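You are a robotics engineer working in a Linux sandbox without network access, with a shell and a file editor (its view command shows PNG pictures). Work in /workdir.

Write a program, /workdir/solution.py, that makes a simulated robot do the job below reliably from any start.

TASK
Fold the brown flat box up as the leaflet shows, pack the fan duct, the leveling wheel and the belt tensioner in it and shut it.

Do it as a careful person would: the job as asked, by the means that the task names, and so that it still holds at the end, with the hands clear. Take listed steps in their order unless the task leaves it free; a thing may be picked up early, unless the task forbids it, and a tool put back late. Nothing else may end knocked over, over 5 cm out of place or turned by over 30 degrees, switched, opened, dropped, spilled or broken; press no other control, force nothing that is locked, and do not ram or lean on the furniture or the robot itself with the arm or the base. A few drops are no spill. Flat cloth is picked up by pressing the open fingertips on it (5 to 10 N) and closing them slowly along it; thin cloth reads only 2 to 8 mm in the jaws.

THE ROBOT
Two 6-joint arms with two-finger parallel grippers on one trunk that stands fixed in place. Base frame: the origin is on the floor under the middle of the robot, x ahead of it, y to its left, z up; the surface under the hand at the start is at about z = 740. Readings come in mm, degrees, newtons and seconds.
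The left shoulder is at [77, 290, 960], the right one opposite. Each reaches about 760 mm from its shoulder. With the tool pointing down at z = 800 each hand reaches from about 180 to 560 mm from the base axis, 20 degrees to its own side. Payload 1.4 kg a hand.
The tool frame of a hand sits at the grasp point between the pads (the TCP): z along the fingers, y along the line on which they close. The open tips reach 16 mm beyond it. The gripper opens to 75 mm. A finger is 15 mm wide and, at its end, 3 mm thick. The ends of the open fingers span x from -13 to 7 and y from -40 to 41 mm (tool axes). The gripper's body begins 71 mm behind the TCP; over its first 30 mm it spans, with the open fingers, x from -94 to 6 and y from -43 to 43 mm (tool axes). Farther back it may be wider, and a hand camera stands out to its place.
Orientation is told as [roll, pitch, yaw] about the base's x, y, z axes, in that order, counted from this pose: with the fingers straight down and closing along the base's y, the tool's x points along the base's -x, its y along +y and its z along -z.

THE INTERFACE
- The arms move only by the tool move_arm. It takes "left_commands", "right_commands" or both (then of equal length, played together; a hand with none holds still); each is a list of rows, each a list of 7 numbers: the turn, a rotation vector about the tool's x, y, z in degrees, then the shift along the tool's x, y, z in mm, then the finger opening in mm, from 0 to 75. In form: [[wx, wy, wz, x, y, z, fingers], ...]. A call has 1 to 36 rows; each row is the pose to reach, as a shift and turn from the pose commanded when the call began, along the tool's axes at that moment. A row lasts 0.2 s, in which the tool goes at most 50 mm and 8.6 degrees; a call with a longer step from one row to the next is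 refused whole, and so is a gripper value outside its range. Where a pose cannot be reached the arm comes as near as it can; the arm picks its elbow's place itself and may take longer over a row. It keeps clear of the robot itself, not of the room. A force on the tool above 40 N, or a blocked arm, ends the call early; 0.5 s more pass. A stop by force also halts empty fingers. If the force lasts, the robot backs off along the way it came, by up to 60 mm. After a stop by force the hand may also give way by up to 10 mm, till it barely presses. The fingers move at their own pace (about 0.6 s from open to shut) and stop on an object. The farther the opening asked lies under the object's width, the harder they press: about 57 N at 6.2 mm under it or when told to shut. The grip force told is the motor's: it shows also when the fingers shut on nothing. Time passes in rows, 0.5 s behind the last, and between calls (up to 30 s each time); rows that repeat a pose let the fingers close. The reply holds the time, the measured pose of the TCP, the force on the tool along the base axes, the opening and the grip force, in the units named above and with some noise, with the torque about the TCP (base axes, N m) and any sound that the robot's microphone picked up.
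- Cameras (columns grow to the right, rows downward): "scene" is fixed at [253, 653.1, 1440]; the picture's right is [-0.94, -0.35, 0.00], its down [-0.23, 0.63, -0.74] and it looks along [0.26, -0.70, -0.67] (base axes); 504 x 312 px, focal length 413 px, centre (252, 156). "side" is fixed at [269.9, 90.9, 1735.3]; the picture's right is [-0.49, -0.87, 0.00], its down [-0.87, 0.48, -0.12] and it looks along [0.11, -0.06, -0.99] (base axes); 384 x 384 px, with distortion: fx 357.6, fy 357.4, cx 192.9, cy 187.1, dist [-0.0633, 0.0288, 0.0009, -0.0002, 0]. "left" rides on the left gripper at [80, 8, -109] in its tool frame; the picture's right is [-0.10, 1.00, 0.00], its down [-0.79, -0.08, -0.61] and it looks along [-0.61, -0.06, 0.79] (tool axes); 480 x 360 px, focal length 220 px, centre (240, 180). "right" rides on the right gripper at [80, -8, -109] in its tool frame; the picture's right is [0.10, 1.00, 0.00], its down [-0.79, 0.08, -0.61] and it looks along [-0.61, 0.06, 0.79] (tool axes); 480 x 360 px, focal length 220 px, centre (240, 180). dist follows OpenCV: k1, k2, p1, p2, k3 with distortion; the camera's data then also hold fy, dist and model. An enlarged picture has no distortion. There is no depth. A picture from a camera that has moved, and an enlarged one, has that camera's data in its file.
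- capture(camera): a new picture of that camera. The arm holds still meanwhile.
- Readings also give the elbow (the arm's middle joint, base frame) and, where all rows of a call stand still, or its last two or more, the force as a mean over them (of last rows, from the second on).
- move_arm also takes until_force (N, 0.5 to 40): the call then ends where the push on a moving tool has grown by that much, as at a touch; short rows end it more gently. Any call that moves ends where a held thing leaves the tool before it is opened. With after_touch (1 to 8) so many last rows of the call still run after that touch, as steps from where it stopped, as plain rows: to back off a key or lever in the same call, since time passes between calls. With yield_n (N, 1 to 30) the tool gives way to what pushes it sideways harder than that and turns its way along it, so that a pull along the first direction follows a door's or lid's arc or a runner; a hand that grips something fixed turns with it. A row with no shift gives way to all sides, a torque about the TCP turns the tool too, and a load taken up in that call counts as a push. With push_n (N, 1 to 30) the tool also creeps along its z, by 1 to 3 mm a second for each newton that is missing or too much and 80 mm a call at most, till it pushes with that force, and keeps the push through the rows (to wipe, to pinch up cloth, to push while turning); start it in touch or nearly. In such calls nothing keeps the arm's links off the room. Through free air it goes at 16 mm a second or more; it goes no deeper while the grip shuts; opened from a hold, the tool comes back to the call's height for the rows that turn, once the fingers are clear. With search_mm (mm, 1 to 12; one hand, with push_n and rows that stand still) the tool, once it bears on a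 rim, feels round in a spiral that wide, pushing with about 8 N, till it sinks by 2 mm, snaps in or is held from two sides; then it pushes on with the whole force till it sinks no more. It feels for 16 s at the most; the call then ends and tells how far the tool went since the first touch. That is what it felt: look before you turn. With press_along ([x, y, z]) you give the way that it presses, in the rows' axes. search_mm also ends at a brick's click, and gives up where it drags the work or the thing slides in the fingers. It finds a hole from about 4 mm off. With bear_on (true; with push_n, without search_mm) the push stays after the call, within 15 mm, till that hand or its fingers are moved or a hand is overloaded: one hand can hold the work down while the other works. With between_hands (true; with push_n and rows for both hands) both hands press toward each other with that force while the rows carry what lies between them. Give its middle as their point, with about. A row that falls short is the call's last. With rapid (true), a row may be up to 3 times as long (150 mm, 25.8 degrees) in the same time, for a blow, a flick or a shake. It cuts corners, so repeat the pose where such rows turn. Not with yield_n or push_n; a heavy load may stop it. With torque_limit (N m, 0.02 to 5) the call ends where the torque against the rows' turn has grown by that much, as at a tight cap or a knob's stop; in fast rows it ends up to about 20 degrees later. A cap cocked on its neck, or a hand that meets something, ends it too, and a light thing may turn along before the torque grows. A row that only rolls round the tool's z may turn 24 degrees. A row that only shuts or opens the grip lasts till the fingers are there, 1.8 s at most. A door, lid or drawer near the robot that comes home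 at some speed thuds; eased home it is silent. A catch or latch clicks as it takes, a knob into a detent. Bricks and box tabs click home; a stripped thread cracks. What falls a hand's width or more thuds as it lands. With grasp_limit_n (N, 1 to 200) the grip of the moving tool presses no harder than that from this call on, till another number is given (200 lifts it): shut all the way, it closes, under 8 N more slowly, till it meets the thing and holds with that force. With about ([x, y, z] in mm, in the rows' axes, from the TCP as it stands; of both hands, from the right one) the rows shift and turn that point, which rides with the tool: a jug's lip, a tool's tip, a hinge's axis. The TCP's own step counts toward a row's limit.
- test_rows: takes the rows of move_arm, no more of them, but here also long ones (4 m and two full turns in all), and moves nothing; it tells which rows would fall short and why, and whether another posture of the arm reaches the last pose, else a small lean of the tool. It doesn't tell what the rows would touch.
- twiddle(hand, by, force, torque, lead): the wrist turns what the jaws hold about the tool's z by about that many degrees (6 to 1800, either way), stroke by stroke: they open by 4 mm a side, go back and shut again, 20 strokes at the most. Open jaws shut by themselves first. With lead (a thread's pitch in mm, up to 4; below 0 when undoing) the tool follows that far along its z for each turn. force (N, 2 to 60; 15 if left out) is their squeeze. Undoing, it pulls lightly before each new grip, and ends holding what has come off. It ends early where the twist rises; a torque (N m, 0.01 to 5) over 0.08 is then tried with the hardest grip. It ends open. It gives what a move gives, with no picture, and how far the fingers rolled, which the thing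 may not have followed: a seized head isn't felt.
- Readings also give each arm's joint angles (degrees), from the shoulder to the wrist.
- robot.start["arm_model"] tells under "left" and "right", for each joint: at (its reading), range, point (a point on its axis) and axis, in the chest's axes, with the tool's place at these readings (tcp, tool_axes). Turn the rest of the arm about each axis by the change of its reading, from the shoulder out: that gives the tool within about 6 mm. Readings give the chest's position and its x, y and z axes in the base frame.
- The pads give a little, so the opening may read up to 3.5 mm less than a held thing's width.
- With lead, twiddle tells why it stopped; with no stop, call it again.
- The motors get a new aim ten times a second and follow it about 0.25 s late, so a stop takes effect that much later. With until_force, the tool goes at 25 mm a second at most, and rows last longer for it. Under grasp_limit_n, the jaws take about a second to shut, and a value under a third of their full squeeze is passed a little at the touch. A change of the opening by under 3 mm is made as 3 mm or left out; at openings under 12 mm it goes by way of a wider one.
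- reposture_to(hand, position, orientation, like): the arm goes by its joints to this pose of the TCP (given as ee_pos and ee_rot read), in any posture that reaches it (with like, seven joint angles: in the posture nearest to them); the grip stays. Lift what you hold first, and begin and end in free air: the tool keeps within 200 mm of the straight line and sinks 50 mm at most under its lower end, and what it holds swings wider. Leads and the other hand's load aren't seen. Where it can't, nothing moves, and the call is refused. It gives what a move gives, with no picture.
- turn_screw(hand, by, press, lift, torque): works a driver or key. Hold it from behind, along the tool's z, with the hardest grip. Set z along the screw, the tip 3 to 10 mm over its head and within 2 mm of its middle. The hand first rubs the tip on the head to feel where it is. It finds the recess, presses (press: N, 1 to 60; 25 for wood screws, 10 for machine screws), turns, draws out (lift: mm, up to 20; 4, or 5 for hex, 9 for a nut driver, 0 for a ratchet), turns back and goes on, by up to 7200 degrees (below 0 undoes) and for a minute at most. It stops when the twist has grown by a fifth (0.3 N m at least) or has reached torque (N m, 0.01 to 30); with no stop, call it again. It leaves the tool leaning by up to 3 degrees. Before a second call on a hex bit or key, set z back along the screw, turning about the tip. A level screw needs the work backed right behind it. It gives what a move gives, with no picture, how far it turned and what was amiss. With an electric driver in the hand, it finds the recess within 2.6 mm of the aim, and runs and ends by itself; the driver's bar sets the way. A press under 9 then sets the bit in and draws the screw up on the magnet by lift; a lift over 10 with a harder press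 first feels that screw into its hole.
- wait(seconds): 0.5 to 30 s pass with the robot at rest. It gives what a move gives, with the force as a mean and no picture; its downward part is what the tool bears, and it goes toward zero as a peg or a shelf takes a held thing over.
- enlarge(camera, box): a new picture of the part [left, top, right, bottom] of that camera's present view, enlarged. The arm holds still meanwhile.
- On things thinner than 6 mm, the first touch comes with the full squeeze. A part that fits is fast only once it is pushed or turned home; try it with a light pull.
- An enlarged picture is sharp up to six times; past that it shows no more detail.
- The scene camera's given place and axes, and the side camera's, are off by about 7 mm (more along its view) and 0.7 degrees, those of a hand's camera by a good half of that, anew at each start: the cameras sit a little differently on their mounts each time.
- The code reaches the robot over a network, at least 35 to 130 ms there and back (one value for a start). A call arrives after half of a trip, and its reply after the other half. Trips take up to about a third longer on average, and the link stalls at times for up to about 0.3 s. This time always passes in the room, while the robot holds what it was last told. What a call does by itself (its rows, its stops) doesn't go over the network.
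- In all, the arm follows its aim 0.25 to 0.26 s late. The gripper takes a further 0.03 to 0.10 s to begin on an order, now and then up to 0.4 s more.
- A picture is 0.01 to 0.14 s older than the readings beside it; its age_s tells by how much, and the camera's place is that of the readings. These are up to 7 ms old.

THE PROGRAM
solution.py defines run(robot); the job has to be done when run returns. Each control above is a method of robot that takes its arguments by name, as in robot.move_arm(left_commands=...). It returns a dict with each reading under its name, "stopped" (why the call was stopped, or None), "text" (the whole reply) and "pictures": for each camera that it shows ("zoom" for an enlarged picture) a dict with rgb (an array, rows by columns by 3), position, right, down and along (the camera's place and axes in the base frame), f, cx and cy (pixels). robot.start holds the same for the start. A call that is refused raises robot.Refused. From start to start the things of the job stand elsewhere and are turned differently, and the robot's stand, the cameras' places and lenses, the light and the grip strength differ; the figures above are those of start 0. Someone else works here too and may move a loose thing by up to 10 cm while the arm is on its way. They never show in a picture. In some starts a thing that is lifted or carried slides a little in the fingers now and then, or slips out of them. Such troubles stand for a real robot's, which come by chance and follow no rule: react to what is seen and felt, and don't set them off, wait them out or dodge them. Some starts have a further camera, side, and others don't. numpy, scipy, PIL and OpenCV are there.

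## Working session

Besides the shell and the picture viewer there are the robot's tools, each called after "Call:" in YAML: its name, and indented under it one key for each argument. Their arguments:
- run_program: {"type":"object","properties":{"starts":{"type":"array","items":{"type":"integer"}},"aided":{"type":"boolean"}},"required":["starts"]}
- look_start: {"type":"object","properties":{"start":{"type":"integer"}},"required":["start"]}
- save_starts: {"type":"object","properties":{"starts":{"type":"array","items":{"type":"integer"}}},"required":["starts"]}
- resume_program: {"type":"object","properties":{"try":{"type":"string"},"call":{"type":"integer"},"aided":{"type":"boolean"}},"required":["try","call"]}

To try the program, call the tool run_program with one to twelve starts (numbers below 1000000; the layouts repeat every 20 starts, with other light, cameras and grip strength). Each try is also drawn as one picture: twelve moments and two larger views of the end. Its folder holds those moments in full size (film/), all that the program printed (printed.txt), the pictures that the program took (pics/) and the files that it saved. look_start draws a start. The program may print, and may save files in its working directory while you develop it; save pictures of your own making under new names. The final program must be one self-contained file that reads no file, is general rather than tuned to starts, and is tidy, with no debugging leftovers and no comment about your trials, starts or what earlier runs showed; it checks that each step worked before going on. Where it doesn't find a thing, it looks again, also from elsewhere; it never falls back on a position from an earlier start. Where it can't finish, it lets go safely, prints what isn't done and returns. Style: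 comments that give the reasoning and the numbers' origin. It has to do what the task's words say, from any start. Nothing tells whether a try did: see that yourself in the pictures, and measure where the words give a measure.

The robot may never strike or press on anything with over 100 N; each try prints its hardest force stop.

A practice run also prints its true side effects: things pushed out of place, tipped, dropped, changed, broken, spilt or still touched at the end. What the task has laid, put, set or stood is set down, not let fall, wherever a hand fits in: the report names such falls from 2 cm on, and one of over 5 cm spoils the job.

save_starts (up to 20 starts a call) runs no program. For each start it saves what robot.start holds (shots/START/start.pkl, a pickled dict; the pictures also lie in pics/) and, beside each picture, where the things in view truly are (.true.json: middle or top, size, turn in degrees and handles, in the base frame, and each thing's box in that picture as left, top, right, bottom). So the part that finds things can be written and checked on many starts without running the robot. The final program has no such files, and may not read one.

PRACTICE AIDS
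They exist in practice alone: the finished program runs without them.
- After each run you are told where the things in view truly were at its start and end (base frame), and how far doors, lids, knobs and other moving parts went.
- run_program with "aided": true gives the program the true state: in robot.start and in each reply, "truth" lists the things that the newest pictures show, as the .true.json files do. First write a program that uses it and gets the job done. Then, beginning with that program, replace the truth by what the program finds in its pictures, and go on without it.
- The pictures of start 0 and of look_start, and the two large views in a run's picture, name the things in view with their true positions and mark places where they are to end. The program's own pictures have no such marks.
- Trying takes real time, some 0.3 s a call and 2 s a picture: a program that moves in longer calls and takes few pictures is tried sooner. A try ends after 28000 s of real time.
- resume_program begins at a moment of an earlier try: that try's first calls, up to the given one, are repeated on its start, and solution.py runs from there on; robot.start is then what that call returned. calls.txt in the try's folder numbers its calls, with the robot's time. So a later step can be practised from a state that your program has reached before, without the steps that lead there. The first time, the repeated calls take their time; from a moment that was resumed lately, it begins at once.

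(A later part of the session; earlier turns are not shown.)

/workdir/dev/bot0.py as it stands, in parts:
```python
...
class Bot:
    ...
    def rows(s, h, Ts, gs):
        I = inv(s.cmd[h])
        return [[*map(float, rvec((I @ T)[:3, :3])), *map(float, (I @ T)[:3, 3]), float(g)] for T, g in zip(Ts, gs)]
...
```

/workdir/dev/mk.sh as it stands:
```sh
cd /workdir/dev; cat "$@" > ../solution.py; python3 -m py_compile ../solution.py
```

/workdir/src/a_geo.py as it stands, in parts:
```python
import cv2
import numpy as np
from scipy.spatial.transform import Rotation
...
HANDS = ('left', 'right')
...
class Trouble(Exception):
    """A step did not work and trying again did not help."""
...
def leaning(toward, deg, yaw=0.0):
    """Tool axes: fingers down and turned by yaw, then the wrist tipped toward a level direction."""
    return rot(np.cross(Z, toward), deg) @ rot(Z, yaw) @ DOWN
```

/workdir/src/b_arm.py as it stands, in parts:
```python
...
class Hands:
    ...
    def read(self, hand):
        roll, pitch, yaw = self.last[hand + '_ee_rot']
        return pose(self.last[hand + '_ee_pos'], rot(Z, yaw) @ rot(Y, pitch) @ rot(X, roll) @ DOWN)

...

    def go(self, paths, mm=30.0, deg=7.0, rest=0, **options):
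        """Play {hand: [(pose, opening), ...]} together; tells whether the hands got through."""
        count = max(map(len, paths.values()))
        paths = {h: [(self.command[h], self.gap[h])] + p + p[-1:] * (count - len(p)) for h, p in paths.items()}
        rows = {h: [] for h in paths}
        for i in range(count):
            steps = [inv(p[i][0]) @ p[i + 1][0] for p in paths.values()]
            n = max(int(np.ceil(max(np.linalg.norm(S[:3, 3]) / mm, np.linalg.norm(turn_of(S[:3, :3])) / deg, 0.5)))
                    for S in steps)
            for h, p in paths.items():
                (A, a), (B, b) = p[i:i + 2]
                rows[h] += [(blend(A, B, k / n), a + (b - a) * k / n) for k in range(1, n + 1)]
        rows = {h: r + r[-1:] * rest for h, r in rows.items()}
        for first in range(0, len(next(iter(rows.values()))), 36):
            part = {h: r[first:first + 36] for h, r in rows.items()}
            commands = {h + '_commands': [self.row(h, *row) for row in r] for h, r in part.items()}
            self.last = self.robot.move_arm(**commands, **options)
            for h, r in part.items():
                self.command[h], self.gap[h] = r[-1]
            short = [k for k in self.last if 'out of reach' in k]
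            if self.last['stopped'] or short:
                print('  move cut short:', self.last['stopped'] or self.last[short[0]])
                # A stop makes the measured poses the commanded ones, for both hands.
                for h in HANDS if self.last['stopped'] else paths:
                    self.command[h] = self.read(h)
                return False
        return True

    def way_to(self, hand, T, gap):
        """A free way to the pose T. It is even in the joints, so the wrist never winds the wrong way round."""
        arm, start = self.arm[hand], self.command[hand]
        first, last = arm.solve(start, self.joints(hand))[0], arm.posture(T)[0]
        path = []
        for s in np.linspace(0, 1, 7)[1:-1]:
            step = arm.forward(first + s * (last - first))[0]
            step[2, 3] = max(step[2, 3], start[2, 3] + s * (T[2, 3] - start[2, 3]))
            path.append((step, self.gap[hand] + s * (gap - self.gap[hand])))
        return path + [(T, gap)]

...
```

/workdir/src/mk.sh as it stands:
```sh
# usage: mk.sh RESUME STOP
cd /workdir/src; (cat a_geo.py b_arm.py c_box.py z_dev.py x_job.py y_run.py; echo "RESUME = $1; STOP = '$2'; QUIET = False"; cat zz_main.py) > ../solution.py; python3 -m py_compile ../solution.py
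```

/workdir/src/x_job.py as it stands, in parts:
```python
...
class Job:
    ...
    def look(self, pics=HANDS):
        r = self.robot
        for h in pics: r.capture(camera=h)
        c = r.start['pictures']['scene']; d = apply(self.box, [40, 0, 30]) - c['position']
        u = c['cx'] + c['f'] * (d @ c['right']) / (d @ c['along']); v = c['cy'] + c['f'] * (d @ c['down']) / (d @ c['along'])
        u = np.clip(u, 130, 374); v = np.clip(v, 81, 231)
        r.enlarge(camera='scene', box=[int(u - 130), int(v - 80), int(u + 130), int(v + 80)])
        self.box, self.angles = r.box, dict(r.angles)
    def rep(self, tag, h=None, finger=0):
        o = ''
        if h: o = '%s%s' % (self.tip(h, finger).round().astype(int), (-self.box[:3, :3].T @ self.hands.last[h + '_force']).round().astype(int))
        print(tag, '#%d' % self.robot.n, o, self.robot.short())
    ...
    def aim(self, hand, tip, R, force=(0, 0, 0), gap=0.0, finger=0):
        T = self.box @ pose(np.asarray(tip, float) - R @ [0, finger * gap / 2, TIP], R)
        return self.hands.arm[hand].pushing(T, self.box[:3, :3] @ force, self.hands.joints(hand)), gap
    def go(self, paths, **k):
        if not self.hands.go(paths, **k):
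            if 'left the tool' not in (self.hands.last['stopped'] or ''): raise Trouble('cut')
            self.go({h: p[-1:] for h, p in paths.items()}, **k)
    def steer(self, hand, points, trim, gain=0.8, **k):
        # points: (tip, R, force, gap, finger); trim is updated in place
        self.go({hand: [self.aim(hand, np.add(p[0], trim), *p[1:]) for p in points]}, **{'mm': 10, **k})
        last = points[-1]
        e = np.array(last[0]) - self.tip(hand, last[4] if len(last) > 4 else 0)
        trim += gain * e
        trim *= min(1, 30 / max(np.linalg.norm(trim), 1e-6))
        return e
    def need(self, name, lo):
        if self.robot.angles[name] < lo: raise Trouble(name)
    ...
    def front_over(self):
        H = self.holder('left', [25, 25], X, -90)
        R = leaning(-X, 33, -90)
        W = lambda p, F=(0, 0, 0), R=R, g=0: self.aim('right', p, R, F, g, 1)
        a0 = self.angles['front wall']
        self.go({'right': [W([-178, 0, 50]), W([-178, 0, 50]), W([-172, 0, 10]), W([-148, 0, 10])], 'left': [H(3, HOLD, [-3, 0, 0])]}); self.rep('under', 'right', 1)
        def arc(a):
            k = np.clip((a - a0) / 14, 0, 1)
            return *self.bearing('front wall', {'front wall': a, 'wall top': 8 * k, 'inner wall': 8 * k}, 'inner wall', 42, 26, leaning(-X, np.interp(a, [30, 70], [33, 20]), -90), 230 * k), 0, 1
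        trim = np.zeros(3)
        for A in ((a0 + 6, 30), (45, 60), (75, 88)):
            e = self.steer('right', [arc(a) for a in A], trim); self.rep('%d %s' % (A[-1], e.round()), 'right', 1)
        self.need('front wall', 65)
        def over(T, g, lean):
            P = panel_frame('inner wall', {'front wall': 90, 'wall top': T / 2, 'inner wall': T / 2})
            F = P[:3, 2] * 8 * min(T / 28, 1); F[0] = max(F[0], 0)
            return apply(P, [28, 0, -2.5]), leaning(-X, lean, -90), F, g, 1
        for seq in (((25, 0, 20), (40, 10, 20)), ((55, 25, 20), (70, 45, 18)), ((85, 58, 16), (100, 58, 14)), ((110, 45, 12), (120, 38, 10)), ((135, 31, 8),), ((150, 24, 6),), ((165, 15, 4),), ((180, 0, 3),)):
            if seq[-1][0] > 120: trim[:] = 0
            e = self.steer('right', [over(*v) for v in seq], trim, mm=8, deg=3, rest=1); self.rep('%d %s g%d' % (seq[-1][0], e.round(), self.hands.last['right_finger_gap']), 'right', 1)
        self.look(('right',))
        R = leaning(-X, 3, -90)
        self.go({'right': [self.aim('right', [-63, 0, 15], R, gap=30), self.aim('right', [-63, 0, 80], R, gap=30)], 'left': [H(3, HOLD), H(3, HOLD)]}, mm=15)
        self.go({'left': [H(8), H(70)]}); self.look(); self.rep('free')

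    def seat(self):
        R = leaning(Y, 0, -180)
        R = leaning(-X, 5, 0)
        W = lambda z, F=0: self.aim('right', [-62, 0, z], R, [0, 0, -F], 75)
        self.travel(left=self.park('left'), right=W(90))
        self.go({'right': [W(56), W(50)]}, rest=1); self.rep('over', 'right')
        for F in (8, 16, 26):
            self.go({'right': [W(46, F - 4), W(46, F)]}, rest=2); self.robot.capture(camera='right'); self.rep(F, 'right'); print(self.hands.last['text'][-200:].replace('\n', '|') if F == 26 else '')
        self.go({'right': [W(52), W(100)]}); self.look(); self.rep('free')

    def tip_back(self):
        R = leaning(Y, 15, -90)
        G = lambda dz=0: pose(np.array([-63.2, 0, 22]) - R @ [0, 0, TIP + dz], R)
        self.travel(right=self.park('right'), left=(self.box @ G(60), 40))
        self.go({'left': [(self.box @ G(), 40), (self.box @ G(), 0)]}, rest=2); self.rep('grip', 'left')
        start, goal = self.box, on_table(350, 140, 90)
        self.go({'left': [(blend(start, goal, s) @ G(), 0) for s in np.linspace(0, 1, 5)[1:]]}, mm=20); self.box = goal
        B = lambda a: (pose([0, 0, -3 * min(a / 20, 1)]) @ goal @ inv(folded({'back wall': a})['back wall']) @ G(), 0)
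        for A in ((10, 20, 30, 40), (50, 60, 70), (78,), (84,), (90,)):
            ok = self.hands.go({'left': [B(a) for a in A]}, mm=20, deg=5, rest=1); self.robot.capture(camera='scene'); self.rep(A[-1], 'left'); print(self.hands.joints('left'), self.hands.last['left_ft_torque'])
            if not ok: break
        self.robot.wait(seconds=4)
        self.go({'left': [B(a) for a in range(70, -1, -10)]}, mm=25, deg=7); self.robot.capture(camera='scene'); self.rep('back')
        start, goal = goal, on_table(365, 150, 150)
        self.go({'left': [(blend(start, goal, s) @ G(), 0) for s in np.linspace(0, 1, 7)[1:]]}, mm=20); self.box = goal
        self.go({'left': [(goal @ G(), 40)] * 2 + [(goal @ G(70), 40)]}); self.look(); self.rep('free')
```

```bash
cd /workdir/src; head -24 ../runs/026_start0/printed.txt | cut -c1-150; python3 - <<'E'
s=open('b_arm.py').read()
old=s[s.index("        for first in range(0, len(next(iter(rows.values()))), 36):"):s.index("    def way_to")]
new='''        for first in range(0, len(next(iter(rows.values()))), 36):
            part = {h: r[first:first + 36] for h, r in rows.items()}
            commands = {h + '_commands': [self.row(h, *row) for row in r] for h, r in part.items()}
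            self.last = self.robot.move_arm(**commands, **options)
            for h, r in part.items():
                self.command[h], self.gap[h] = r[-1]
            stopped = self.last['stopped'] or ''
            short = [self.last[k] for k in self.last if 'out of reach' in k]
            if stopped or short:
                # A stop makes the measured poses the commanded ones, for both hands.
                ahead = {h: [(self.command[h], self.gap[h])] for h in HANDS}
                for h in HANDS if stopped else paths:
                    self.command[h] = self.read(h)
                if card and 'left the tool' in stopped:
                    row = first + int(re.search(r'row (\\d+)', stopped).group(1)) - 1
                    ahead.update({h: r[min(row, len(r) - 1):] for h, r in rows.items()})
                    print('  (on after:', stopped[:40], ')')
                    return self.go(ahead, mm, deg, 0, card - 1, **options)
                print('  move cut short:', stopped or short[0])
                return False
        return True

'''
s=s.replace(old,new).replace("rest=0, **options","rest=0, card=4, **options")
open('b_arm.py','w').write(s)
s=open('a_geo.py').read().replace("import cv2\n","import re\n\nimport cv2\n",1); open('a_geo.py','w').write(s)
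s=open('x_job.py').read()
s=s.replace("""        if not self.hands.go(paths, **k):
            if 'left the tool' not in (self.hands.last['stopped'] or ''): raise Trouble('cut')
            self.go({h: p[-1:] for h, p in paths.items()}, **k)""","""        if not self.hands.go(paths, **k): raise Trouble('cut')""")
old=s[s.index("        for seq in (((25, 0, 20)"):s.index("        self.look(('right',))")]
new='''        for seq in (((25, 0, 20), (40, 10, 20)), ((55, 25, 20), (70, 45, 18)), ((85, 58, 16), (100, 58, 14)), ((110, 55, 12), (120, 50, 10))):
            e = self.steer('right', [over(*v) for v in seq], trim, mm=8, deg=3, rest=1); self.rep('%d %s g%d' % (seq[-1][0], e.round(), self.hands.last['right_finger_gap']), 'right', 1)
        y = trim[1]
        for x, z, g, lean, F in ((-29, 14, 46, 7, 4), (-31, 9, 40, 4, 0), (-58, 9, 0, 2, 0)):
            tip = [x, y, z] if g else [-63, y, z]
            self.go({'right': [self.aim('right', tip, leaning(-X, lean, -90), [0, 0, -F], g, 1)]}, mm=6, deg=3, rest=2); self.rep('x%d g%d' % (x, self.hands.last['right_finger_gap']), 'right', 1)
'''
s=s.replace(old,new)
s=s.replace("""        self.go({'left': [H(8), H(70)]}); self.look(); self.rep('free')

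    def seat""","""        self.go({'left': [H(8), H(70)]}); self.look(); self.rep('free'); self.need('front wall', 85)

    def seat""")
s=s.replace("""; print(self.hands.last['text'][-200:].replace('\\n', '|') if F == 26 else '')""","")
s=s.replace("for A in ((10, 20, 30, 40), (50, 60, 70), (78,), (84,), (90,)):","for A in ((10, 20, 30, 40), (50, 60, 70), (78,), (84,)):")
open('x_job.py','w').write(s)
E
grep -n "need('front wall', 85" x_job.py; sh mk.sh "('024_start0','fover')" tip
```

```text
== fover call 113 t 165.3
under #114 [-151    0   10][ 5 -3 -1] box 346 169 82 t0 LS 70 RS 74 WT 18 IW 4 LFE 79 RFE 83 LBE 82 RBE 86
30 [ 0.  0. -1.] #115 [-135    0   40][2 0 0] box 346 169 82 t0 LS 70 RS 74 FW 9 WT 34 IW 12 LFE 79 RFE 83 LBE 82 RBE 86
60 [-4.  0. -5.] #116 [-97   0  74][ 9 -4  0] box 346 169 82 t0 LS 70 RS 74 FW 44 WT 37 IW 13 LFE 79 RFE 83 LBE 82 RBE 86
88 [-5.  0. -3.] #117 [-60   0  81][ 5 -2 -1] box 346 169 82 t0 LS 70 RS 74 FW 73 WT 37 IW 13 LFE 83 RFE 84 LBE 82 RBE 86
40 [-14.   0.  -1.] g9 #118 [-34   0  75][ 2  0 -4] box 346 169 82 t0 LS 72 RS 75 FW 93 WT 36 IW 13 LFE 105 RFE 103 LBE 82 RBE 86
70 [-6.  4. -3.] g45 #119 [-31  -4  65][-2 -1 -6] box 346 169 82 t0 LS 77 RS 78 FW 93 WT 47 IW 18 LFE 107 RFE 105 LBE 82 RBE 86
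100 [4. 2. 5.] g58 #120 [-38  -2  41][ 0  0 -6] box 346 168 82 t0 LS 90 RS 90 FW 81 WT 88 IW 24 LFE 90 RFE 90 LBE 82 RBE 86
120 [ 3.  0. -4.] g37 #121 [-38   0  40][ 5 -2 -9] box 346 168 82 t0 LS 90 RS 90 FW 81 WT 87 IW 28 LFE 89 RFE 89 LBE 82 RBE 86
135 [-1.  1. -3.] g30 #122 [-38  -1  32][ 1  0 -5] box 346 168 82 t0 LS 90 RS 90 FW 86 WT 89 IW 41 LFE 89 RFE 89 LBE 82 RBE 86
  move cut short: stopped in row 2 (right hand): the held thing left the tool; the commanded pose is now the measured one
150 [-0.  1. -4.] g23 #124 [-44  -1  28][ 3 -1 -6] box 345 169 83 t0 LS 90 RS 90 FW 88 WT 97 IW 47 LFE 90 RFE 90 LBE 82 RBE 86
165 [-2.  1. -8.] g16 #125 [-48  -1  27][ 4  0 -5] box 345 171 83 t0 LS 90 RS 90 FW 88 WT 96 IW 62 LFE 90 RFE 90 LBE 82 RBE 86
180 [-14.   1. -11.] g15 #126 [-44  -1  28][ 2  0 -3] box 345 175 84 t0 LS 90 RS 90 FW 88 WT 94 IW 65 LFE 90 RFE 90 LBE 82 RBE 86
free #133  box 345 175 84 t0 LS 79 RS 84 FW 50 WT 55 IW 33 LFE 79 RFE 83 LBE 82 RBE 86
== seat call 133 t 192.8
over #135 [-63   1  46][-3  2 -1] box 341 167 84 t0 LS 79 RS 84 FW 39 WT 55 IW 33 LFE 79 RFE 83 LBE 82 RBE 86
8 #137 [-72   7  16][-1  0 -1] box 341 166 84 t0 LS 79 RS 84 FW 38 WT 54 IW 32 LFE 76 RFE 82 LBE 82 RBE 86

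16 #139 [-77   9   6][-2  1 -6] box 341 166 84 t3 LS 79 RS 84 FW 18 WT 53 IW 32 LFE 72 RFE 79 LBE 82 RBE 86

26 #141 [-78   9   3][  0   0 -16] box 341 166 84 t1 LS 79 RS 84 FW 3 WT 53 IW 32 LFE 70 RFE 78 LBE 82 RBE 86
t_elbow: [205.1, -70.1, 1040.0]|right joints allow a turn about the tool's z of: [150.0, -90.0]|chest position: [0.0, 0.1, 960.0]|chest axes: [[1.0, 0
free #145  box 340 165 84 t0 LS 78 RS 84 FW 19 WT 53 IW 32 LFE 69 RFE 78 LBE 82 RBE 86
197:        self.go({'left': [H(8), H(70)]}); self.look(); self.rep('free'); self.need('front wall', 85)
```

Call:
resume_program:
  try: "024_start0"
  call: 113
  aided: true

```text
start 0: the program ran to its end; ended at 190 s after 18 calls; force stops 0; side effects: none; picture: runs/027_start0/film.png
truly, at the start (base frame, mm): brown flat box middle [347.0, 92.0, 741.0], turned -83.0 degrees; fan duct middle [334.0, -163.0, 753.0], turned -74.0 degrees; brown flat box inside top [349.0, 92.0, 743.0], turned -83.0 degrees; leveling wheel middle [412.0, -148.0, 753.0], turned -80.0 degrees; belt tensioner middle [491.0, -134.0, 753.0], turned -88.0 degrees; spares tray middle [412.0, -148.0, 744.0], turned -80.0 degrees; brown flat box left side middle [335.0, 195.0, 741.0], turned to 0.0 degrees (shut 90.0, open 0.0); brown flat box front wall middle [260.0, 82.0, 741.0], turned to -0.0 degrees (shut 90.0, open 0.0); brown flat box left front ear middle [245.0, 184.0, 741.0], turned to -0.0 degrees (shut 90.0, open 0.0); brown flat box wall top middle [235.0, 79.0, 741.0], turned to -0.0 degrees (shut 90.0, open 0.0); brown flat box inner wall middle [211.0, 76.0, 741.0], turned to 0.0 degrees (shut 90.0, open 0.0); brown flat box left back ear middle [422.0, 205.0, 741.0], turned to 0.0 degrees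 (shut 90.0, open 0.0); brown flat box back wall middle [435.0, 103.0, 741.0], turned to -0.0 degrees (shut 90.0, open 0.0); brown flat box right side middle [360.0, -10.0, 741.0], turned to 0.0 degrees (shut 90.0, open 0.0); brown flat box right front ear middle [270.0, -21.0, 741.0], turned to -0.0 degrees (shut 90.0, open 0.0); brown flat box right back ear middle [447.0, 1.0, 741.0], turned to 0.0 degrees (shut 90.0, open 0.0)
truly, at the end (base frame, mm): brown flat box middle [345.0, 167.0, 741.0], turned -8.0 degrees; fan duct middle [334.0, -163.0, 753.0], turned -74.0 degrees; brown flat box inside top [346.0, 168.0, 743.0], turned -8.0 degrees; leveling wheel middle [412.0, -148.0, 753.0], turned -80.0 degrees; belt tensioner middle [491.0, -134.0, 753.0], turned -88.0 degrees; brown flat box inner wall middle [335.0, 94.0, 789.0], turned to 58.6 degrees (shut 90.0, open 0.0); brown flat box wall top middle [333.0, 74.0, 778.0], turned to 50.1 degrees (shut 90.0, open 0.0); brown flat box front wall middle [334.0, 87.0, 758.0], turned to 50.6 degrees (shut 90.0, open 0.0); brown flat box left back ear middle [294.0, 241.0, 767.0], turned to 82.2 degrees (shut 90.0, open 0.0); brown flat box left front ear middle [278.0, 107.0, 767.0], turned to 79.9 degrees (shut 90.0, open 0.0); brown flat box right front ear middle [393.0, 93.0, 766.0], turned to 82.7 degrees (shut 90.0, open 0.0); brown flat box left side middle [261.0, 178.0, 763.0], turned to 79.9 degrees (shut 90.0, open 0.0); brown flat box back wall middle [358.0, 254.0, 742.0], turned to 0.2 degrees (shut 90.0, open 0.0); brown flat box right back ear middle [413.0, 222.0, 765.0], turned to 86.4 degrees (shut 90.0, open 0.0); brown flat box right side middle [428.0, 155.0, 763.0], turned to 84.0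 degrees (shut 90.0, open 0.0); brown flat box lid middle [369.0, 336.0, 742.0], turned to -0.3 degrees (shut 90.0, open 0.0)
truly, parts that move: brown flat box left side turns from 90 (shut) to 0 (open) degrees: 0 at the start, 0 to 90.2 on the way, 79.9 at the end; brown flat box front wall turns from 90 (shut) to 0 (open) degrees: -0 at the start, -0 to 93.6 on the way, 50.6 at the end; brown flat box left front ear turns from 90 (shut) to 0 (open) degrees: -0 at the start, -0 to 105.9 on the way, 79.9 at the end; brown flat box wall top turns from 90 (shut) to 0 (open) degrees: -0 at the start, -0 to 93.1 on the way, 50.1 at the end; brown flat box inner wall turns from 90 (shut) to 0 (open) degrees: 0 at the start, 0 to 111.9 on the way, 58.6 at the end; brown flat box left back ear turns from 90 (shut) to 0 (open) degrees: 0 at the start, 0 to 82.2 on the way, 82.2 at the end; brown flat box back wall turns from 90 (shut) to 0 (open) degrees: -0 at the start, -0 to 0.4 on the way, 0.2 at the end; brown flat box right side turns from 90 (shut) to 0 (open) degrees: 0 at the start, 0 to 90.1 on the way, 84 at the end
== fover call 113 t 165.3
under #114 [-151    0   10][ 5 -3 -1] box 346 169 82 t0 LS 70 RS 74 WT 18 IW 4 LFE 79 RFE 83 LBE 82 RBE 86
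30 [ 0.  0. -1.] #115 [-135    0   40][2 0 0] box 346 169 82 t0 LS 70 RS 74 FW 9 WT 34 IW 12 LFE 79 RFE 83 LBE 82 RBE 86
60 [-4.  0. -5.] #116 [-97   0  74][ 9 -4  0] box 346 169 82 t0 LS 70 RS 74 FW 44 WT 37 IW 13 LFE 79 RFE 83 LBE 82 RBE 86
88 [-5.  0. -3.] #117 [-60   0  81][ 5 -2 -1] box 346 169 82 t0 LS 70 RS 74 FW 73 WT 37 IW 13 LFE 83 RFE 84 LBE 82 RBE 86
40 [-14.   0.  -1.] g9 #118 [-34   0  74][ 1  0 -4] box 346 169 82 t0 LS 72 RS 75 FW 94 WT 36 IW 13 LFE 106 RFE 104 LBE 82 RBE 86
70 [-5.  3. -3.] g45 #119 [-32  -3  65][ 0 -2 -6] box 346 169 82 t0 LS 77 RS 78 FW 92 WT 47 IW 18 LFE 106 RFE 105 LBE 82 RBE 86
100 [5. 2. 5.] g58 #120 [-38  -2  41][-1  0 -6] box 346 169 82 t0 LS 90 RS 90 FW 82 WT 90 IW 23 LFE 90 RFE 90 LBE 82 RBE 86
120 [ 2.  0. -4.] g50 #121 [-37   0  40][ 3 -3 -8] box 346 168 82 t0 LS 90 RS 90 FW 82 WT 89 IW 25 LFE 89 RFE 89 LBE 82 RBE 86
x-29 g45 #122 [-24   3  10][ 0  0 -3] box 346 168 82 t0 LS 90 RS 90 FW 87 WT 93 IW 31 LFE 89 RFE 89 LBE 82 RBE 86
x-31 g40 #123 [-27   3   8][ 3 -2  1] box 346 168 82 t0 LS 90 RS 90 FW 86 WT 88 IW 41 LFE 89 RFE 89 LBE 82 RBE 86
x-58 g8 #124 [-59   3   7][10 -4  0] box 346 167 82 t0 LS 88 RS 88 FW 90 WT 68 IW 112 LFE 90 RFE 90 LBE 82 RBE 86
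free #131  box 345 167 82 t0 LS 80 RS 84 FW 51 WT 50 IW 59 LFE 80 RFE 83 LBE 82 RBE 86
TROUBLE front wall box 345 167 82 t0 LS 80 RS 84 FW 51 WT 50 IW 59 LFE 80 RFE 83 LBE 82 RBE 86
```

```bash
cd /workdir/src; python3 - <<'E'
s=open('x_job.py').read()
s=s.replace("((-29, 14, 46, 7, 4), (-31, 9, 40, 4, 0), (-58, 9, 0, 2, 0))","((-29, 15, 46, 7, 4), (-33, 13, 40, 4, 1), (-58, 13, 0, 2, 0))")
s=s.replace("""        self.look(('right',))
        R = leaning(-X, 3, -90)""","""        R = leaning(-X, 2, -90)
        for lim, z, F in ((25, 13, 4), (12, 10, 8), (8, 6, 10), (8, 4, 12)):
            self.go({'right': [self.aim('right', [-63, y, z], R, [0, 0, -F])]}, mm=6, rest=3, grasp_limit_n=lim); self.rep('lim %d g%.1f f%.0f' % (lim, self.hands.last['right_finger_gap'], self.hands.last['right_grip_force']), 'right', 1)
        self.go({'right': [self.aim('right', [-63, y, 8], R, gap=20)]}, rest=2, grasp_limit_n=200); self.rep('open')""")
open('x_job.py','w').write(s)
E
sh mk.sh "('024_start0','fover')" tip
```

```text
(no output)
```

Call:
resume_program:
  try: "024_start0"
  call: 113
  aided: true

```text
start 0: the program ran to its end; ended at 200 s after 22 calls; force stops 0; side effects: spares box front is still touched; spares box roll is still touched; spares box inner is still touched; picture: runs/028_start0/film.png
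truly, at the start (base frame, mm): brown flat box middle [347.0, 92.0, 741.0], turned -83.0 degrees; fan duct middle [334.0, -163.0, 753.0], turned -74.0 degrees; brown flat box inside top [349.0, 92.0, 743.0], turned -83.0 degrees; leveling wheel middle [412.0, -148.0, 753.0], turned -80.0 degrees; belt tensioner middle [491.0, -134.0, 753.0], turned -88.0 degrees; spares tray middle [412.0, -148.0, 744.0], turned -80.0 degrees; brown flat box left side middle [335.0, 195.0, 741.0], turned to 0.0 degrees (shut 90.0, open 0.0); brown flat box front wall middle [260.0, 82.0, 741.0], turned to -0.0 degrees (shut 90.0, open 0.0); brown flat box left front ear middle [245.0, 184.0, 741.0], turned to -0.0 degrees (shut 90.0, open 0.0); brown flat box wall top middle [235.0, 79.0, 741.0], turned to -0.0 degrees (shut 90.0, open 0.0); brown flat box inner wall middle [211.0, 76.0, 741.0], turned to 0.0 degrees (shut 90.0, open 0.0); brown flat box left back ear middle [422.0, 205.0, 741.0], turned to 0.0 degrees (shut 90.0, open 0.0); brown flat box back wall middle [435.0, 103.0, 741.0], turned to -0.0 degrees (shut 90.0, open 0.0); brown flat box right side middle [360.0, -10.0, 741.0], turned to 0.0 degrees (shut 90.0, open 0.0); brown flat box right front ear middle [270.0, -21.0, 741.0], turned to -0.0 degrees (shut 90.0, open 0.0); brown flat box right back ear middle [447.0, 1.0, 741.0], turned to 0.0 degrees (shut 90.0, open 0.0)
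truly, at the end (base frame, mm): brown flat box middle [339.0, 153.0, 778.0], turned -6.0 degrees; fan duct middle [334.0, -163.0, 753.0], turned -74.0 degrees; brown flat box inside top [339.0, 154.0, 779.0], turned -6.0 degrees; leveling wheel middle [412.0, -148.0, 753.0], turned -80.0 degrees; belt tensioner middle [491.0, -134.0, 753.0], turned -88.0 degrees; brown flat box inner wall middle [334.0, 103.0, 827.0], turned to 126.1 degrees (shut 90.0, open 0.0); brown flat box front wall middle [332.0, 86.0, 810.0], turned to 78.7 degrees (shut 90.0, open 0.0); brown flat box wall top middle [332.0, 85.0, 835.0], turned to -2.2 degrees (shut 90.0, open 0.0); brown flat box left front ear middle [279.0, 99.0, 810.0], turned to 88.8 degrees (shut 90.0, open 0.0); brown flat box left back ear middle [289.0, 227.0, 789.0], turned to 82.1 degrees (shut 90.0, open 0.0); brown flat box right front ear middle [387.0, 88.0, 809.0], turned to 88.8 degrees (shut 90.0, open 0.0); brown flat box back wall middle [347.0, 239.0, 764.0], turned to 1.2 degrees (shut 90.0, open 0.0); brown flat box right back ear middle [403.0, 214.0, 788.0], turned to 86.4 degrees (shut 90.0, open 0.0); brown flat box left side middle [258.0, 164.0, 800.0], turned to 89.5 degrees (shut 90.0, open 0.0); brown flat box right side middle [420.0, 148.0, 798.0], turned to 89.5 degrees (shut 90.0, open 0.0); brown flat box lid middle [356.0, 321.0, 753.0], turned to 1.5 degrees (shut 90.0, open 0.0)
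truly, parts that move: brown flat box left side turns from 90 (shut) to 0 (open) degrees: 0 at the start, 0 to 90.1 on the way, 89.5 at the end; brown flat box front wall turns from 90 (shut) to 0 (open) degrees: -0 at the start, -0 to 93.4 on the way, 78.7 at the end; brown flat box left front ear turns from 90 (shut) to 0 (open) degrees: -0 at the start, -0 to 106.7 on the way, 88.8 at the end; brown flat box wall top turns from 90 (shut) to 0 (open) degrees: -0 at the start, -2.7 to 92.2 on the way, -2.2 at the end; brown flat box inner wall turns from 90 (shut) to 0 (open) degrees: 0 at the start, 0 to 126.6 on the way, 126.1 at the end; brown flat box left back ear turns from 90 (shut) to 0 (open) degrees: 0 at the start, 0 to 82.2 on the way, 82.1 at the end; brown flat box back wall turns from 90 (shut) to 0 (open) degrees: -0 at the start, -0 to 10.7 on the way, 1.2 at the end; brown flat box right side turns from 90 (shut) to 0 (open) degrees: 0 at the start, 0 to 90 on the way, 89.5 at the end
== fover call 113 t 165.3
under #114 [-151    0   10][ 5 -3 -1] box 346 169 82 t0 LS 70 RS 74 WT 18 IW 4 LFE 79 RFE 83 LBE 82 RBE 86
30 [ 0.  0. -1.] #115 [-135    0   40][2 0 0] box 346 169 82 t0 LS 70 RS 74 FW 9 WT 34 IW 12 LFE 79 RFE 83 LBE 82 RBE 86
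60 [-4.  0. -5.] #116 [-97   0  74][ 9 -4  0] box 346 169 82 t0 LS 70 RS 74 FW 44 WT 37 IW 13 LFE 79 RFE 83 LBE 82 RBE 86
88 [-5.  0. -3.] #117 [-60   0  81][ 5 -2 -1] box 346 169 82 t0 LS 70 RS 74 FW 73 WT 37 IW 13 LFE 83 RFE 84 LBE 82 RBE 86
40 [-14.   0.  -1.] g9 #118 [-34   0  75][ 2  0 -4] box 346 169 82 t0 LS 72 RS 75 FW 93 WT 36 IW 13 LFE 105 RFE 103 LBE 82 RBE 86
70 [-6.  4. -3.] g45 #119 [-31  -4  65][-2 -1 -6] box 346 169 82 t0 LS 77 RS 78 FW 93 WT 47 IW 18 LFE 107 RFE 105 LBE 82 RBE 86
100 [4. 2. 5.] g58 #120 [-38  -2  41][ 0  0 -6] box 346 168 82 t0 LS 90 RS 90 FW 81 WT 88 IW 24 LFE 90 RFE 90 LBE 82 RBE 86
120 [ 2.  0. -4.] g50 #121 [-37   0  40][ 0 -1 -8] box 346 168 82 t0 LS 90 RS 90 FW 81 WT 87 IW 27 LFE 89 RFE 89 LBE 82 RBE 86
x-29 g45 #122 [-24   3  10][ 0 -1 -2] box 346 168 82 t0 LS 89 RS 89 FW 87 WT 92 IW 32 LFE 89 RFE 89 LBE 82 RBE 86
  (on after: stopped in row 5 (right hand): the held  )
x-33 g40 #124 [-28   2  10][-5  3  0] box 346 168 83 t0 LS 88 RS 88 FW 84 WT 69 IW 60 LFE 89 RFE 89 LBE 82 RBE 86
x-58 g29 #125 [-40   1   7][-2  0  2] box 346 167 83 t0 LS 88 RS 88 FW 87 WT 12 IW 126 LFE 89 RFE 89 LBE 82 RBE 86
lim 25 g30.3 f25 #126 [-41   1   6][-4  1 -2] box 345 167 83 t0 LS 88 RS 88 FW 86 WT 18 IW 122 LFE 89 RFE 89 LBE 82 RBE 86
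lim 12 g30.9 f15 #127 [-41   1   5][ 2 -1 -6] box 345 167 83 t0 LS 89 RS 89 FW 86 WT 25 IW 115 LFE 89 RFE 89 LBE 82 RBE 86
lim 8 g30.9 f7 #128 [-41   1   5][ 0  0 -9] box 345 167 83 t0 LS 89 RS 89 FW 85 WT 27 IW 114 LFE 89 RFE 89 LBE 82 RBE 86
lim 8 g31.2 f8 #129 [-40   1   4][ -3   0 -12] box 345 167 83 t0 LS 89 RS 89 FW 85 WT 28 IW 113 LFE 89 RFE 89 LBE 82 RBE 86
open #130  box 345 167 83 t0 LS 89 RS 89 FW 87 WT 14 IW 127 LFE 89 RFE 89 LBE 82 RBE 86
free #135  box 339 153 84 t9 LS 90 RS 90 FW 79 IW 126 LFE 89 RFE 89 LBE 82 RBE 86
TROUBLE front wall box 339 153 84 t9 LS 90 RS 90 FW 79 IW 126 LFE 89 RFE 89 LBE 82 RBE 86
```

```bash
cd /workdir/src; python3 - <<'E'
s=open('x_job.py').read()
s=s.replace("((110, 55, 12), (120, 50, 10))","((110, 45, 12), (120, 36, 8))")
s=s.replace("((-29, 15, 46, 7, 4), (-33, 13, 40, 4, 1), (-58, 13, 0, 2, 0))","((-36, 25, 31, 4, 8), (-36, 13, 31, 2, 4), (-58, 13, 0, 2, 0))")
open('x_job.py','w').write(s)
E
sh mk.sh "('024_start0','fover')" tip
```

```text
(no output)
```

Call:
resume_program:
  try: "024_start0"
  call: 113
  aided: true

```text
start 0: the program ran to its end; ended at 237 s after 52 calls; force stops 0; side effects: spares box flap is still touched; picture: runs/029_start0/film.png
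truly, at the start (base frame, mm): brown flat box middle [347.0, 92.0, 741.0], turned -83.0 degrees; fan duct middle [334.0, -163.0, 753.0], turned -74.0 degrees; brown flat box inside top [349.0, 92.0, 743.0], turned -83.0 degrees; leveling wheel middle [412.0, -148.0, 753.0], turned -80.0 degrees; belt tensioner middle [491.0, -134.0, 753.0], turned -88.0 degrees; spares tray middle [412.0, -148.0, 744.0], turned -80.0 degrees; brown flat box left side middle [335.0, 195.0, 741.0], turned to 0.0 degrees (shut 90.0, open 0.0); brown flat box front wall middle [260.0, 82.0, 741.0], turned to -0.0 degrees (shut 90.0, open 0.0); brown flat box left front ear middle [245.0, 184.0, 741.0], turned to -0.0 degrees (shut 90.0, open 0.0); brown flat box wall top middle [235.0, 79.0, 741.0], turned to -0.0 degrees (shut 90.0, open 0.0); brown flat box inner wall middle [211.0, 76.0, 741.0], turned to 0.0 degrees (shut 90.0, open 0.0); brown flat box left back ear middle [422.0, 205.0, 741.0], turned to 0.0 degrees (shut 90.0, open 0.0); brown flat box back wall middle [435.0, 103.0, 741.0], turned to -0.0 degrees (shut 90.0, open 0.0); brown flat box right side middle [360.0, -10.0, 741.0], turned to 0.0 degrees (shut 90.0, open 0.0); brown flat box right front ear middle [270.0, -21.0, 741.0], turned to -0.0 degrees (shut 90.0, open 0.0); brown flat box right back ear middle [447.0, 1.0, 741.0], turned to 0.0 degrees (shut 90.0, open 0.0)
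truly, at the end (base frame, mm): brown flat box middle [372.0, 154.0, 741.0], turned 60.0 degrees; fan duct middle [334.0, -163.0, 753.0], turned -74.0 degrees; brown flat box inside top [370.0, 155.0, 743.0], turned 60.0 degrees; leveling wheel middle [412.0, -148.0, 753.0], turned -80.0 degrees; belt tensioner middle [491.0, -134.0, 753.0], turned -88.0 degrees; brown flat box wall top middle [427.0, 123.0, 785.0], turned to 84.7 degrees (shut 90.0, open 0.0); brown flat box inner wall middle [424.0, 125.0, 764.0], turned to 94.3 degrees (shut 90.0, open 0.0); brown flat box front wall middle [430.0, 122.0, 763.0], turned to 89.3 degrees (shut 90.0, open 0.0); brown flat box left front ear middle [400.0, 76.0, 763.0], turned to 89.5 degrees (shut 90.0, open 0.0); brown flat box right front ear middle [454.0, 171.0, 763.0], turned to 89.5 degrees (shut 90.0, open 0.0); brown flat box left side middle [331.0, 83.0, 763.0], turned to 88.9 degrees (shut 90.0, open 0.0); brown flat box right side middle [412.0, 226.0, 763.0], turned to 88.9 degrees (shut 90.0, open 0.0); brown flat box left back ear middle [286.0, 137.0, 763.0], turned to 84.4 degrees (shut 90.0, open 0.0); brown flat box right back ear middle [343.0, 237.0, 763.0], turned to 85.9 degrees (shut 90.0, open 0.0); brown flat box back wall middle [299.0, 195.0, 755.0], turned to 39.9 degrees (shut 90.0, open 0.0); brown flat box lid middle [244.0, 227.0, 809.0], turned to 0.3 degrees (shut 90.0, open 0.0)
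truly, parts that move: brown flat box left side turns from 90 (shut) to 0 (open) degrees: 0 at the start, 0 to 90 on the way, 88.9 at the end; brown flat box front wall turns from 90 (shut) to 0 (open) degrees: -0 at the start, -0 to 93.5 on the way, 89.3 at the end; brown flat box left front ear turns from 90 (shut) to 0 (open) degrees: -0 at the start, -0 to 105.4 on the way, 89.5 at the end; brown flat box wall top turns from 90 (shut) to 0 (open) degrees: -0 at the start, -0 to 97.1 on the way, 84.7 at the end; brown flat box inner wall turns from 90 (shut) to 0 (open) degrees: 0 at the start, 0 to 107.7 on the way, 94.3 at the end; brown flat box left back ear turns from 90 (shut) to 0 (open) degrees: 0 at the start, 0 to 88.7 on the way, 84.4 at the end; brown flat box back wall turns from 90 (shut) to 0 (open) degrees: -0 at the start, -0.4 to 80 on the way, 39.9 at the end; brown flat box right side turns from 90 (shut) to 0 (open) degrees: 0 at the start, 0 to 90 on the way, 88.9 at the end
-36 g30 #123 [-37   3   8][-1  2 -3] box 346 168 82 t0 LS 90 RS 90 FW 88 WT 97 IW 54 LFE 90 RFE 90 LBE 82 RBE 86
x-58 g8 #124 [-58   2   8][-3  2  1] box 346 168 82 t0 LS 88 RS 88 FW 90 WT 73 IW 108 LFE 90 RFE 90 LBE 82 RBE 86
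lim 25 g9.0 f24 #125 [-58   2   7][-1  1 -2] box 346 168 82 t0 LS 88 RS 88 FW 90 WT 73 IW 107 LFE 90 RFE 90 LBE 82 RBE 86
lim 12 g9.0 f13 #126 [-58   2   6][ 0  1 -7] box 346 168 82 t0 LS 88 RS 88 FW 90 WT 74 IW 107 LFE 90 RFE 90 LBE 82 RBE 86
lim 8 g9.3 f7 #127 [-58   2   4][ -2   1 -10] box 346 168 82 t0 LS 88 RS 88 FW 90 WT 80 IW 101 LFE 90 RFE 90 LBE 82 RBE 86
lim 8 g9.6 f8 #128 [-58   2   4][  0  -1 -12] box 346 168 82 t0 LS 88 RS 89 FW 90 WT 80 IW 100 LFE 90 RFE 90 LBE 82 RBE 86
open #129  box 346 168 82 t0 LS 89 RS 89 FW 89 WT 80 IW 99 LFE 90 RFE 90 LBE 82 RBE 86
free #134  box 345 168 82 t0 LS 88 RS 89 FW 89 WT 80 IW 99 LFE 90 RFE 90 LBE 82 RBE 86
== seat call 134 t 197.2
over #136 [-61  -1  52][-1  1 -1] box 345 168 82 t0 LS 88 RS 89 FW 89 WT 80 IW 99 LFE 90 RFE 90 LBE 82 RBE 86
  ~ 137 heard click, click
8 #138 [-61   0  48][ 1  0 -8] box 345 168 82 t0 LS 89 RS 89 FW 89 WT 81 IW 98 LFE 90 RFE 90 LBE 82 RBE 86
16 #140 [-61   0  46][ -1   2 -17] box 345 168 82 t0 LS 89 RS 89 FW 89 WT 83 IW 96 LFE 90 RFE 90 LBE 82 RBE 86
26 #142 [-63   2  43][  2   0 -26] box 345 168 82 t0 LS 89 RS 89 FW 89 WT 86 IW 94 LFE 90 RFE 90 LBE 82 RBE 86
free #146  box 345 168 82 t0 LS 89 RS 89 FW 89 WT 86 IW 93 LFE 90 RFE 90 LBE 82 RBE 86
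== tip call 146 t 208.2
grip #148 [-64  -1  23][ 0 -2 -1] box 346 177 83 t0 LS 89 RS 89 FW 90 WT 86 IW 95 LFE 90 RFE 90 LBE 82 RBE 86
40 #151 [-17  -5  99][ 0  0 -2] box 354 165 92 t37 LS 89 RS 89 FW 91 WT 86 IW 94 BW 36 LFE 90 RFE 90 LBE 84 RBE 86
[ 11.8  11.2 134.5   6.5  57.7  25.3] [0.46, -0.06, 0.12]
70 #153 [ 44  -3 129][ 0 -1 -2] box 357 189 93 t69 LS 89 RS 89 FW 91 WT 86 IW 94 BW 66 LID 3 LFE 90 RFE 90 LBE 88 RBE 88
[-11.6  22.  133.5  10.8  19.9   6.9] [0.24, -0.12, 0.06]
78 #155 [ 61  -2 131][ 1 -1 -2] box 358 196 92 t78 LS 89 RS 89 FW 90 WT 86 IW 94 BW 74 LID 4 LFE 90 RFE 90 LBE 88 RBE 88
[-16.3  30.6 126.5  27.5  11.6  -9.5] [0.25, -0.15, 0.05]
84 #157 [ 74  -1 130][ 4 -2 -4] box 360 202 93 t84 LS 89 RS 89 FW 90 WT 86 IW 95 BW 80 LID 4 LFE 90 RFE 90 LBE 89 RBE 89
[-19.3  42.6 115.1  58.6   7.1 -39.2] [0.14, -0.14, 0.0]
back #160  box 351 150 91 t1 LS 89 RS 89 FW 90 WT 86 IW 95 BW 37 LFE 90 RFE 90 LBE 84 RBE 86
free #165  box 372 154 150 t0 LS 89 RS 89 FW 89 WT 85 IW 94 BW 40 LFE 90 RFE 90 LBE 84 RBE 86
```

View /workdir/runs/029_start0/film.png

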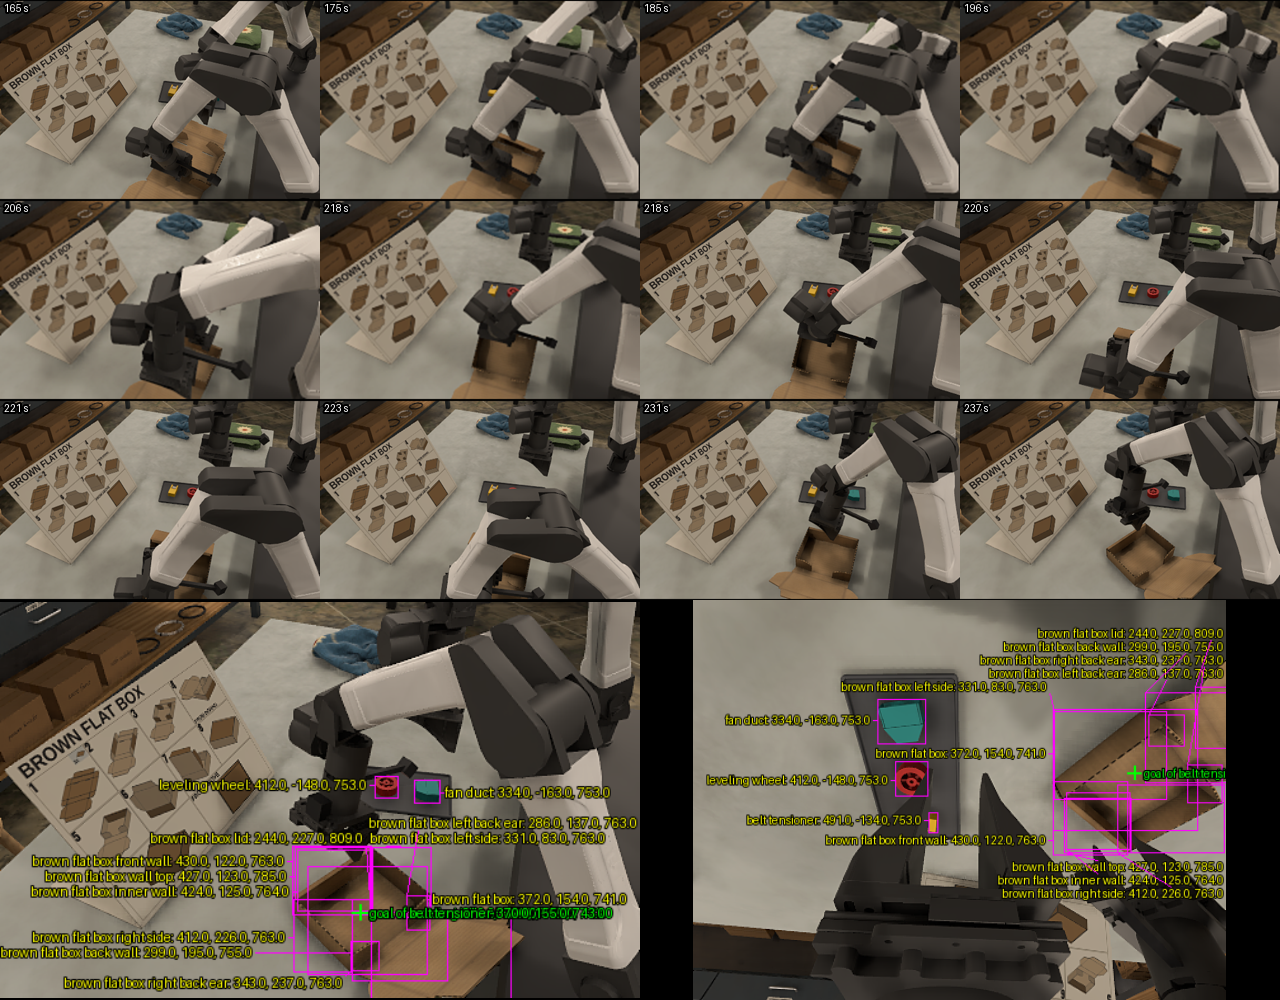

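```bash
cd /workdir; head -14 runs/029_start0/printed.txt | cut -c1-130; python3 - <<'E'
import pickle
L=pickle.load(open('runs/029_start0/log.pkl','rb'))
for e in L:
    if e['n'] in (137,): print(e['reply']['text'])
E
```

```text
== fover call 113 t 165.3
under #114 [-151    0   10][ 5 -3 -1] box 346 169 82 t0 LS 70 RS 74 WT 18 IW 4 LFE 79 RFE 83 LBE 82 RBE 86
30 [ 1.  0. -1.] #115 [-135    0   39][ 4 -1  1] box 346 169 82 t0 LS 70 RS 74 FW 9 WT 34 IW 12 LFE 79 RFE 83 LBE 82 RBE 86
60 [-5. -0. -5.] #116 [-96   0  75][ 9 -4  0] box 346 169 82 t0 LS 70 RS 74 FW 45 WT 37 IW 13 LFE 79 RFE 83 LBE 82 RBE 86
88 [-5. -0. -3.] #117 [-60   0  81][ 9 -4  0] box 346 169 82 t0 LS 70 RS 74 FW 73 WT 36 IW 13 LFE 83 RFE 84 LBE 82 RBE 86
40 [-15.  -0.  -1.] g9 #118 [-34   0  75][ 1  0 -4] box 346 169 82 t0 LS 72 RS 75 FW 94 WT 36 IW 13 LFE 105 RFE 103 LBE 82 RBE 86
70 [-5.  3. -3.] g45 #119 [-32  -3  65][ 0 -2 -6] box 346 169 82 t0 LS 77 RS 78 FW 92 WT 48 IW 18 LFE 105 RFE 104 LBE 82 RBE 86
100 [4. 3. 5.] g58 #120 [-38  -3  41][-1  0 -6] box 346 168 82 t0 LS 90 RS 90 FW 81 WT 90 IW 22 LFE 89 RFE 89 LBE 82 RBE 86
120 [ 3.  0. -3.] g36 #121 [-38   0  39][ 3 -2 -8] box 346 168 82 t0 LS 90 RS 90 FW 82 WT 87 IW 29 LFE 89 RFE 89 LBE 82 RBE 86
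x-36 g30 #122 [-38   2   9][-3  2 -2] box 346 168 82 t0 LS 90 RS 90 FW 88 WT 97 IW 54 LFE 90 RFE 90 LBE 82 RBE 86
x-36 g30 #123 [-37   3   8][-1  2 -3] box 346 168 82 t0 LS 90 RS 90 FW 88 WT 97 IW 54 LFE 90 RFE 90 LBE 82 RBE 86
x-58 g8 #124 [-58   2   8][-3  2  1] box 346 168 82 t0 LS 88 RS 88 FW 90 WT 73 IW 108 LFE 90 RFE 90 LBE 82 RBE 86
lim 25 g9.0 f24 #125 [-58   2   7][-1  1 -2] box 346 168 82 t0 LS 88 RS 88 FW 90 WT 73 IW 107 LFE 90 RFE 90 LBE 82 RBE 86
lim 12 g9.0 f13 #126 [-58   2   6][ 0  1 -7] box 346 168 82 t0 LS 88 RS 88 FW 90 WT 74 IW 107 LFE 90 RFE 90 LBE 82 RBE 86
time_s: 203.4
left_ee_pos: [299.1, 359.5, 927.9]
left_ee_rot: [-0.1, 0.3, 0.1]
left_force: [0.5, 0.0, -0.5]
left_mean force: [0.7, -0.36, -0.64]
left_ft_torque: [0.02, -0.01, 0.01]
left_finger_gap: 30.0
left_grip_force: 0.1
left_joint angles: [-11.9, 5.2, 0.0, 111.1, 63.9, 90.0, -11.8]
left_elbow: [102.9, 309.0, 1223.1]
right_ee_pos: [336.5, 105.7, 804.4]
right_ee_rot: [0.2, -5.2, 82.0]
right_force: [-0.2, -1.3, 8.3]
right_mean force: [0.02, -1.23, 9.2]
right_ft_torque: [0.03, 0.31, 0.02]
right_finger_gap: 75.0
right_grip_force: 0.0
right_joint angles: [57.1, 65.3, 0.0, 43.5, 66.5, 87.7, -24.8]
right_elbow: [200.9, -81.9, 1070.0]
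right joints allow a turn about the tool's z of: [150.0, -90.0]
chest position: [0.0, 0.1, 960.0]
chest axes: [[1.0, 0.0, 0.0001], [0.0, 1.0, 0.0], [-0.0001, 0.0, 1.0]]
heard: click, click
```

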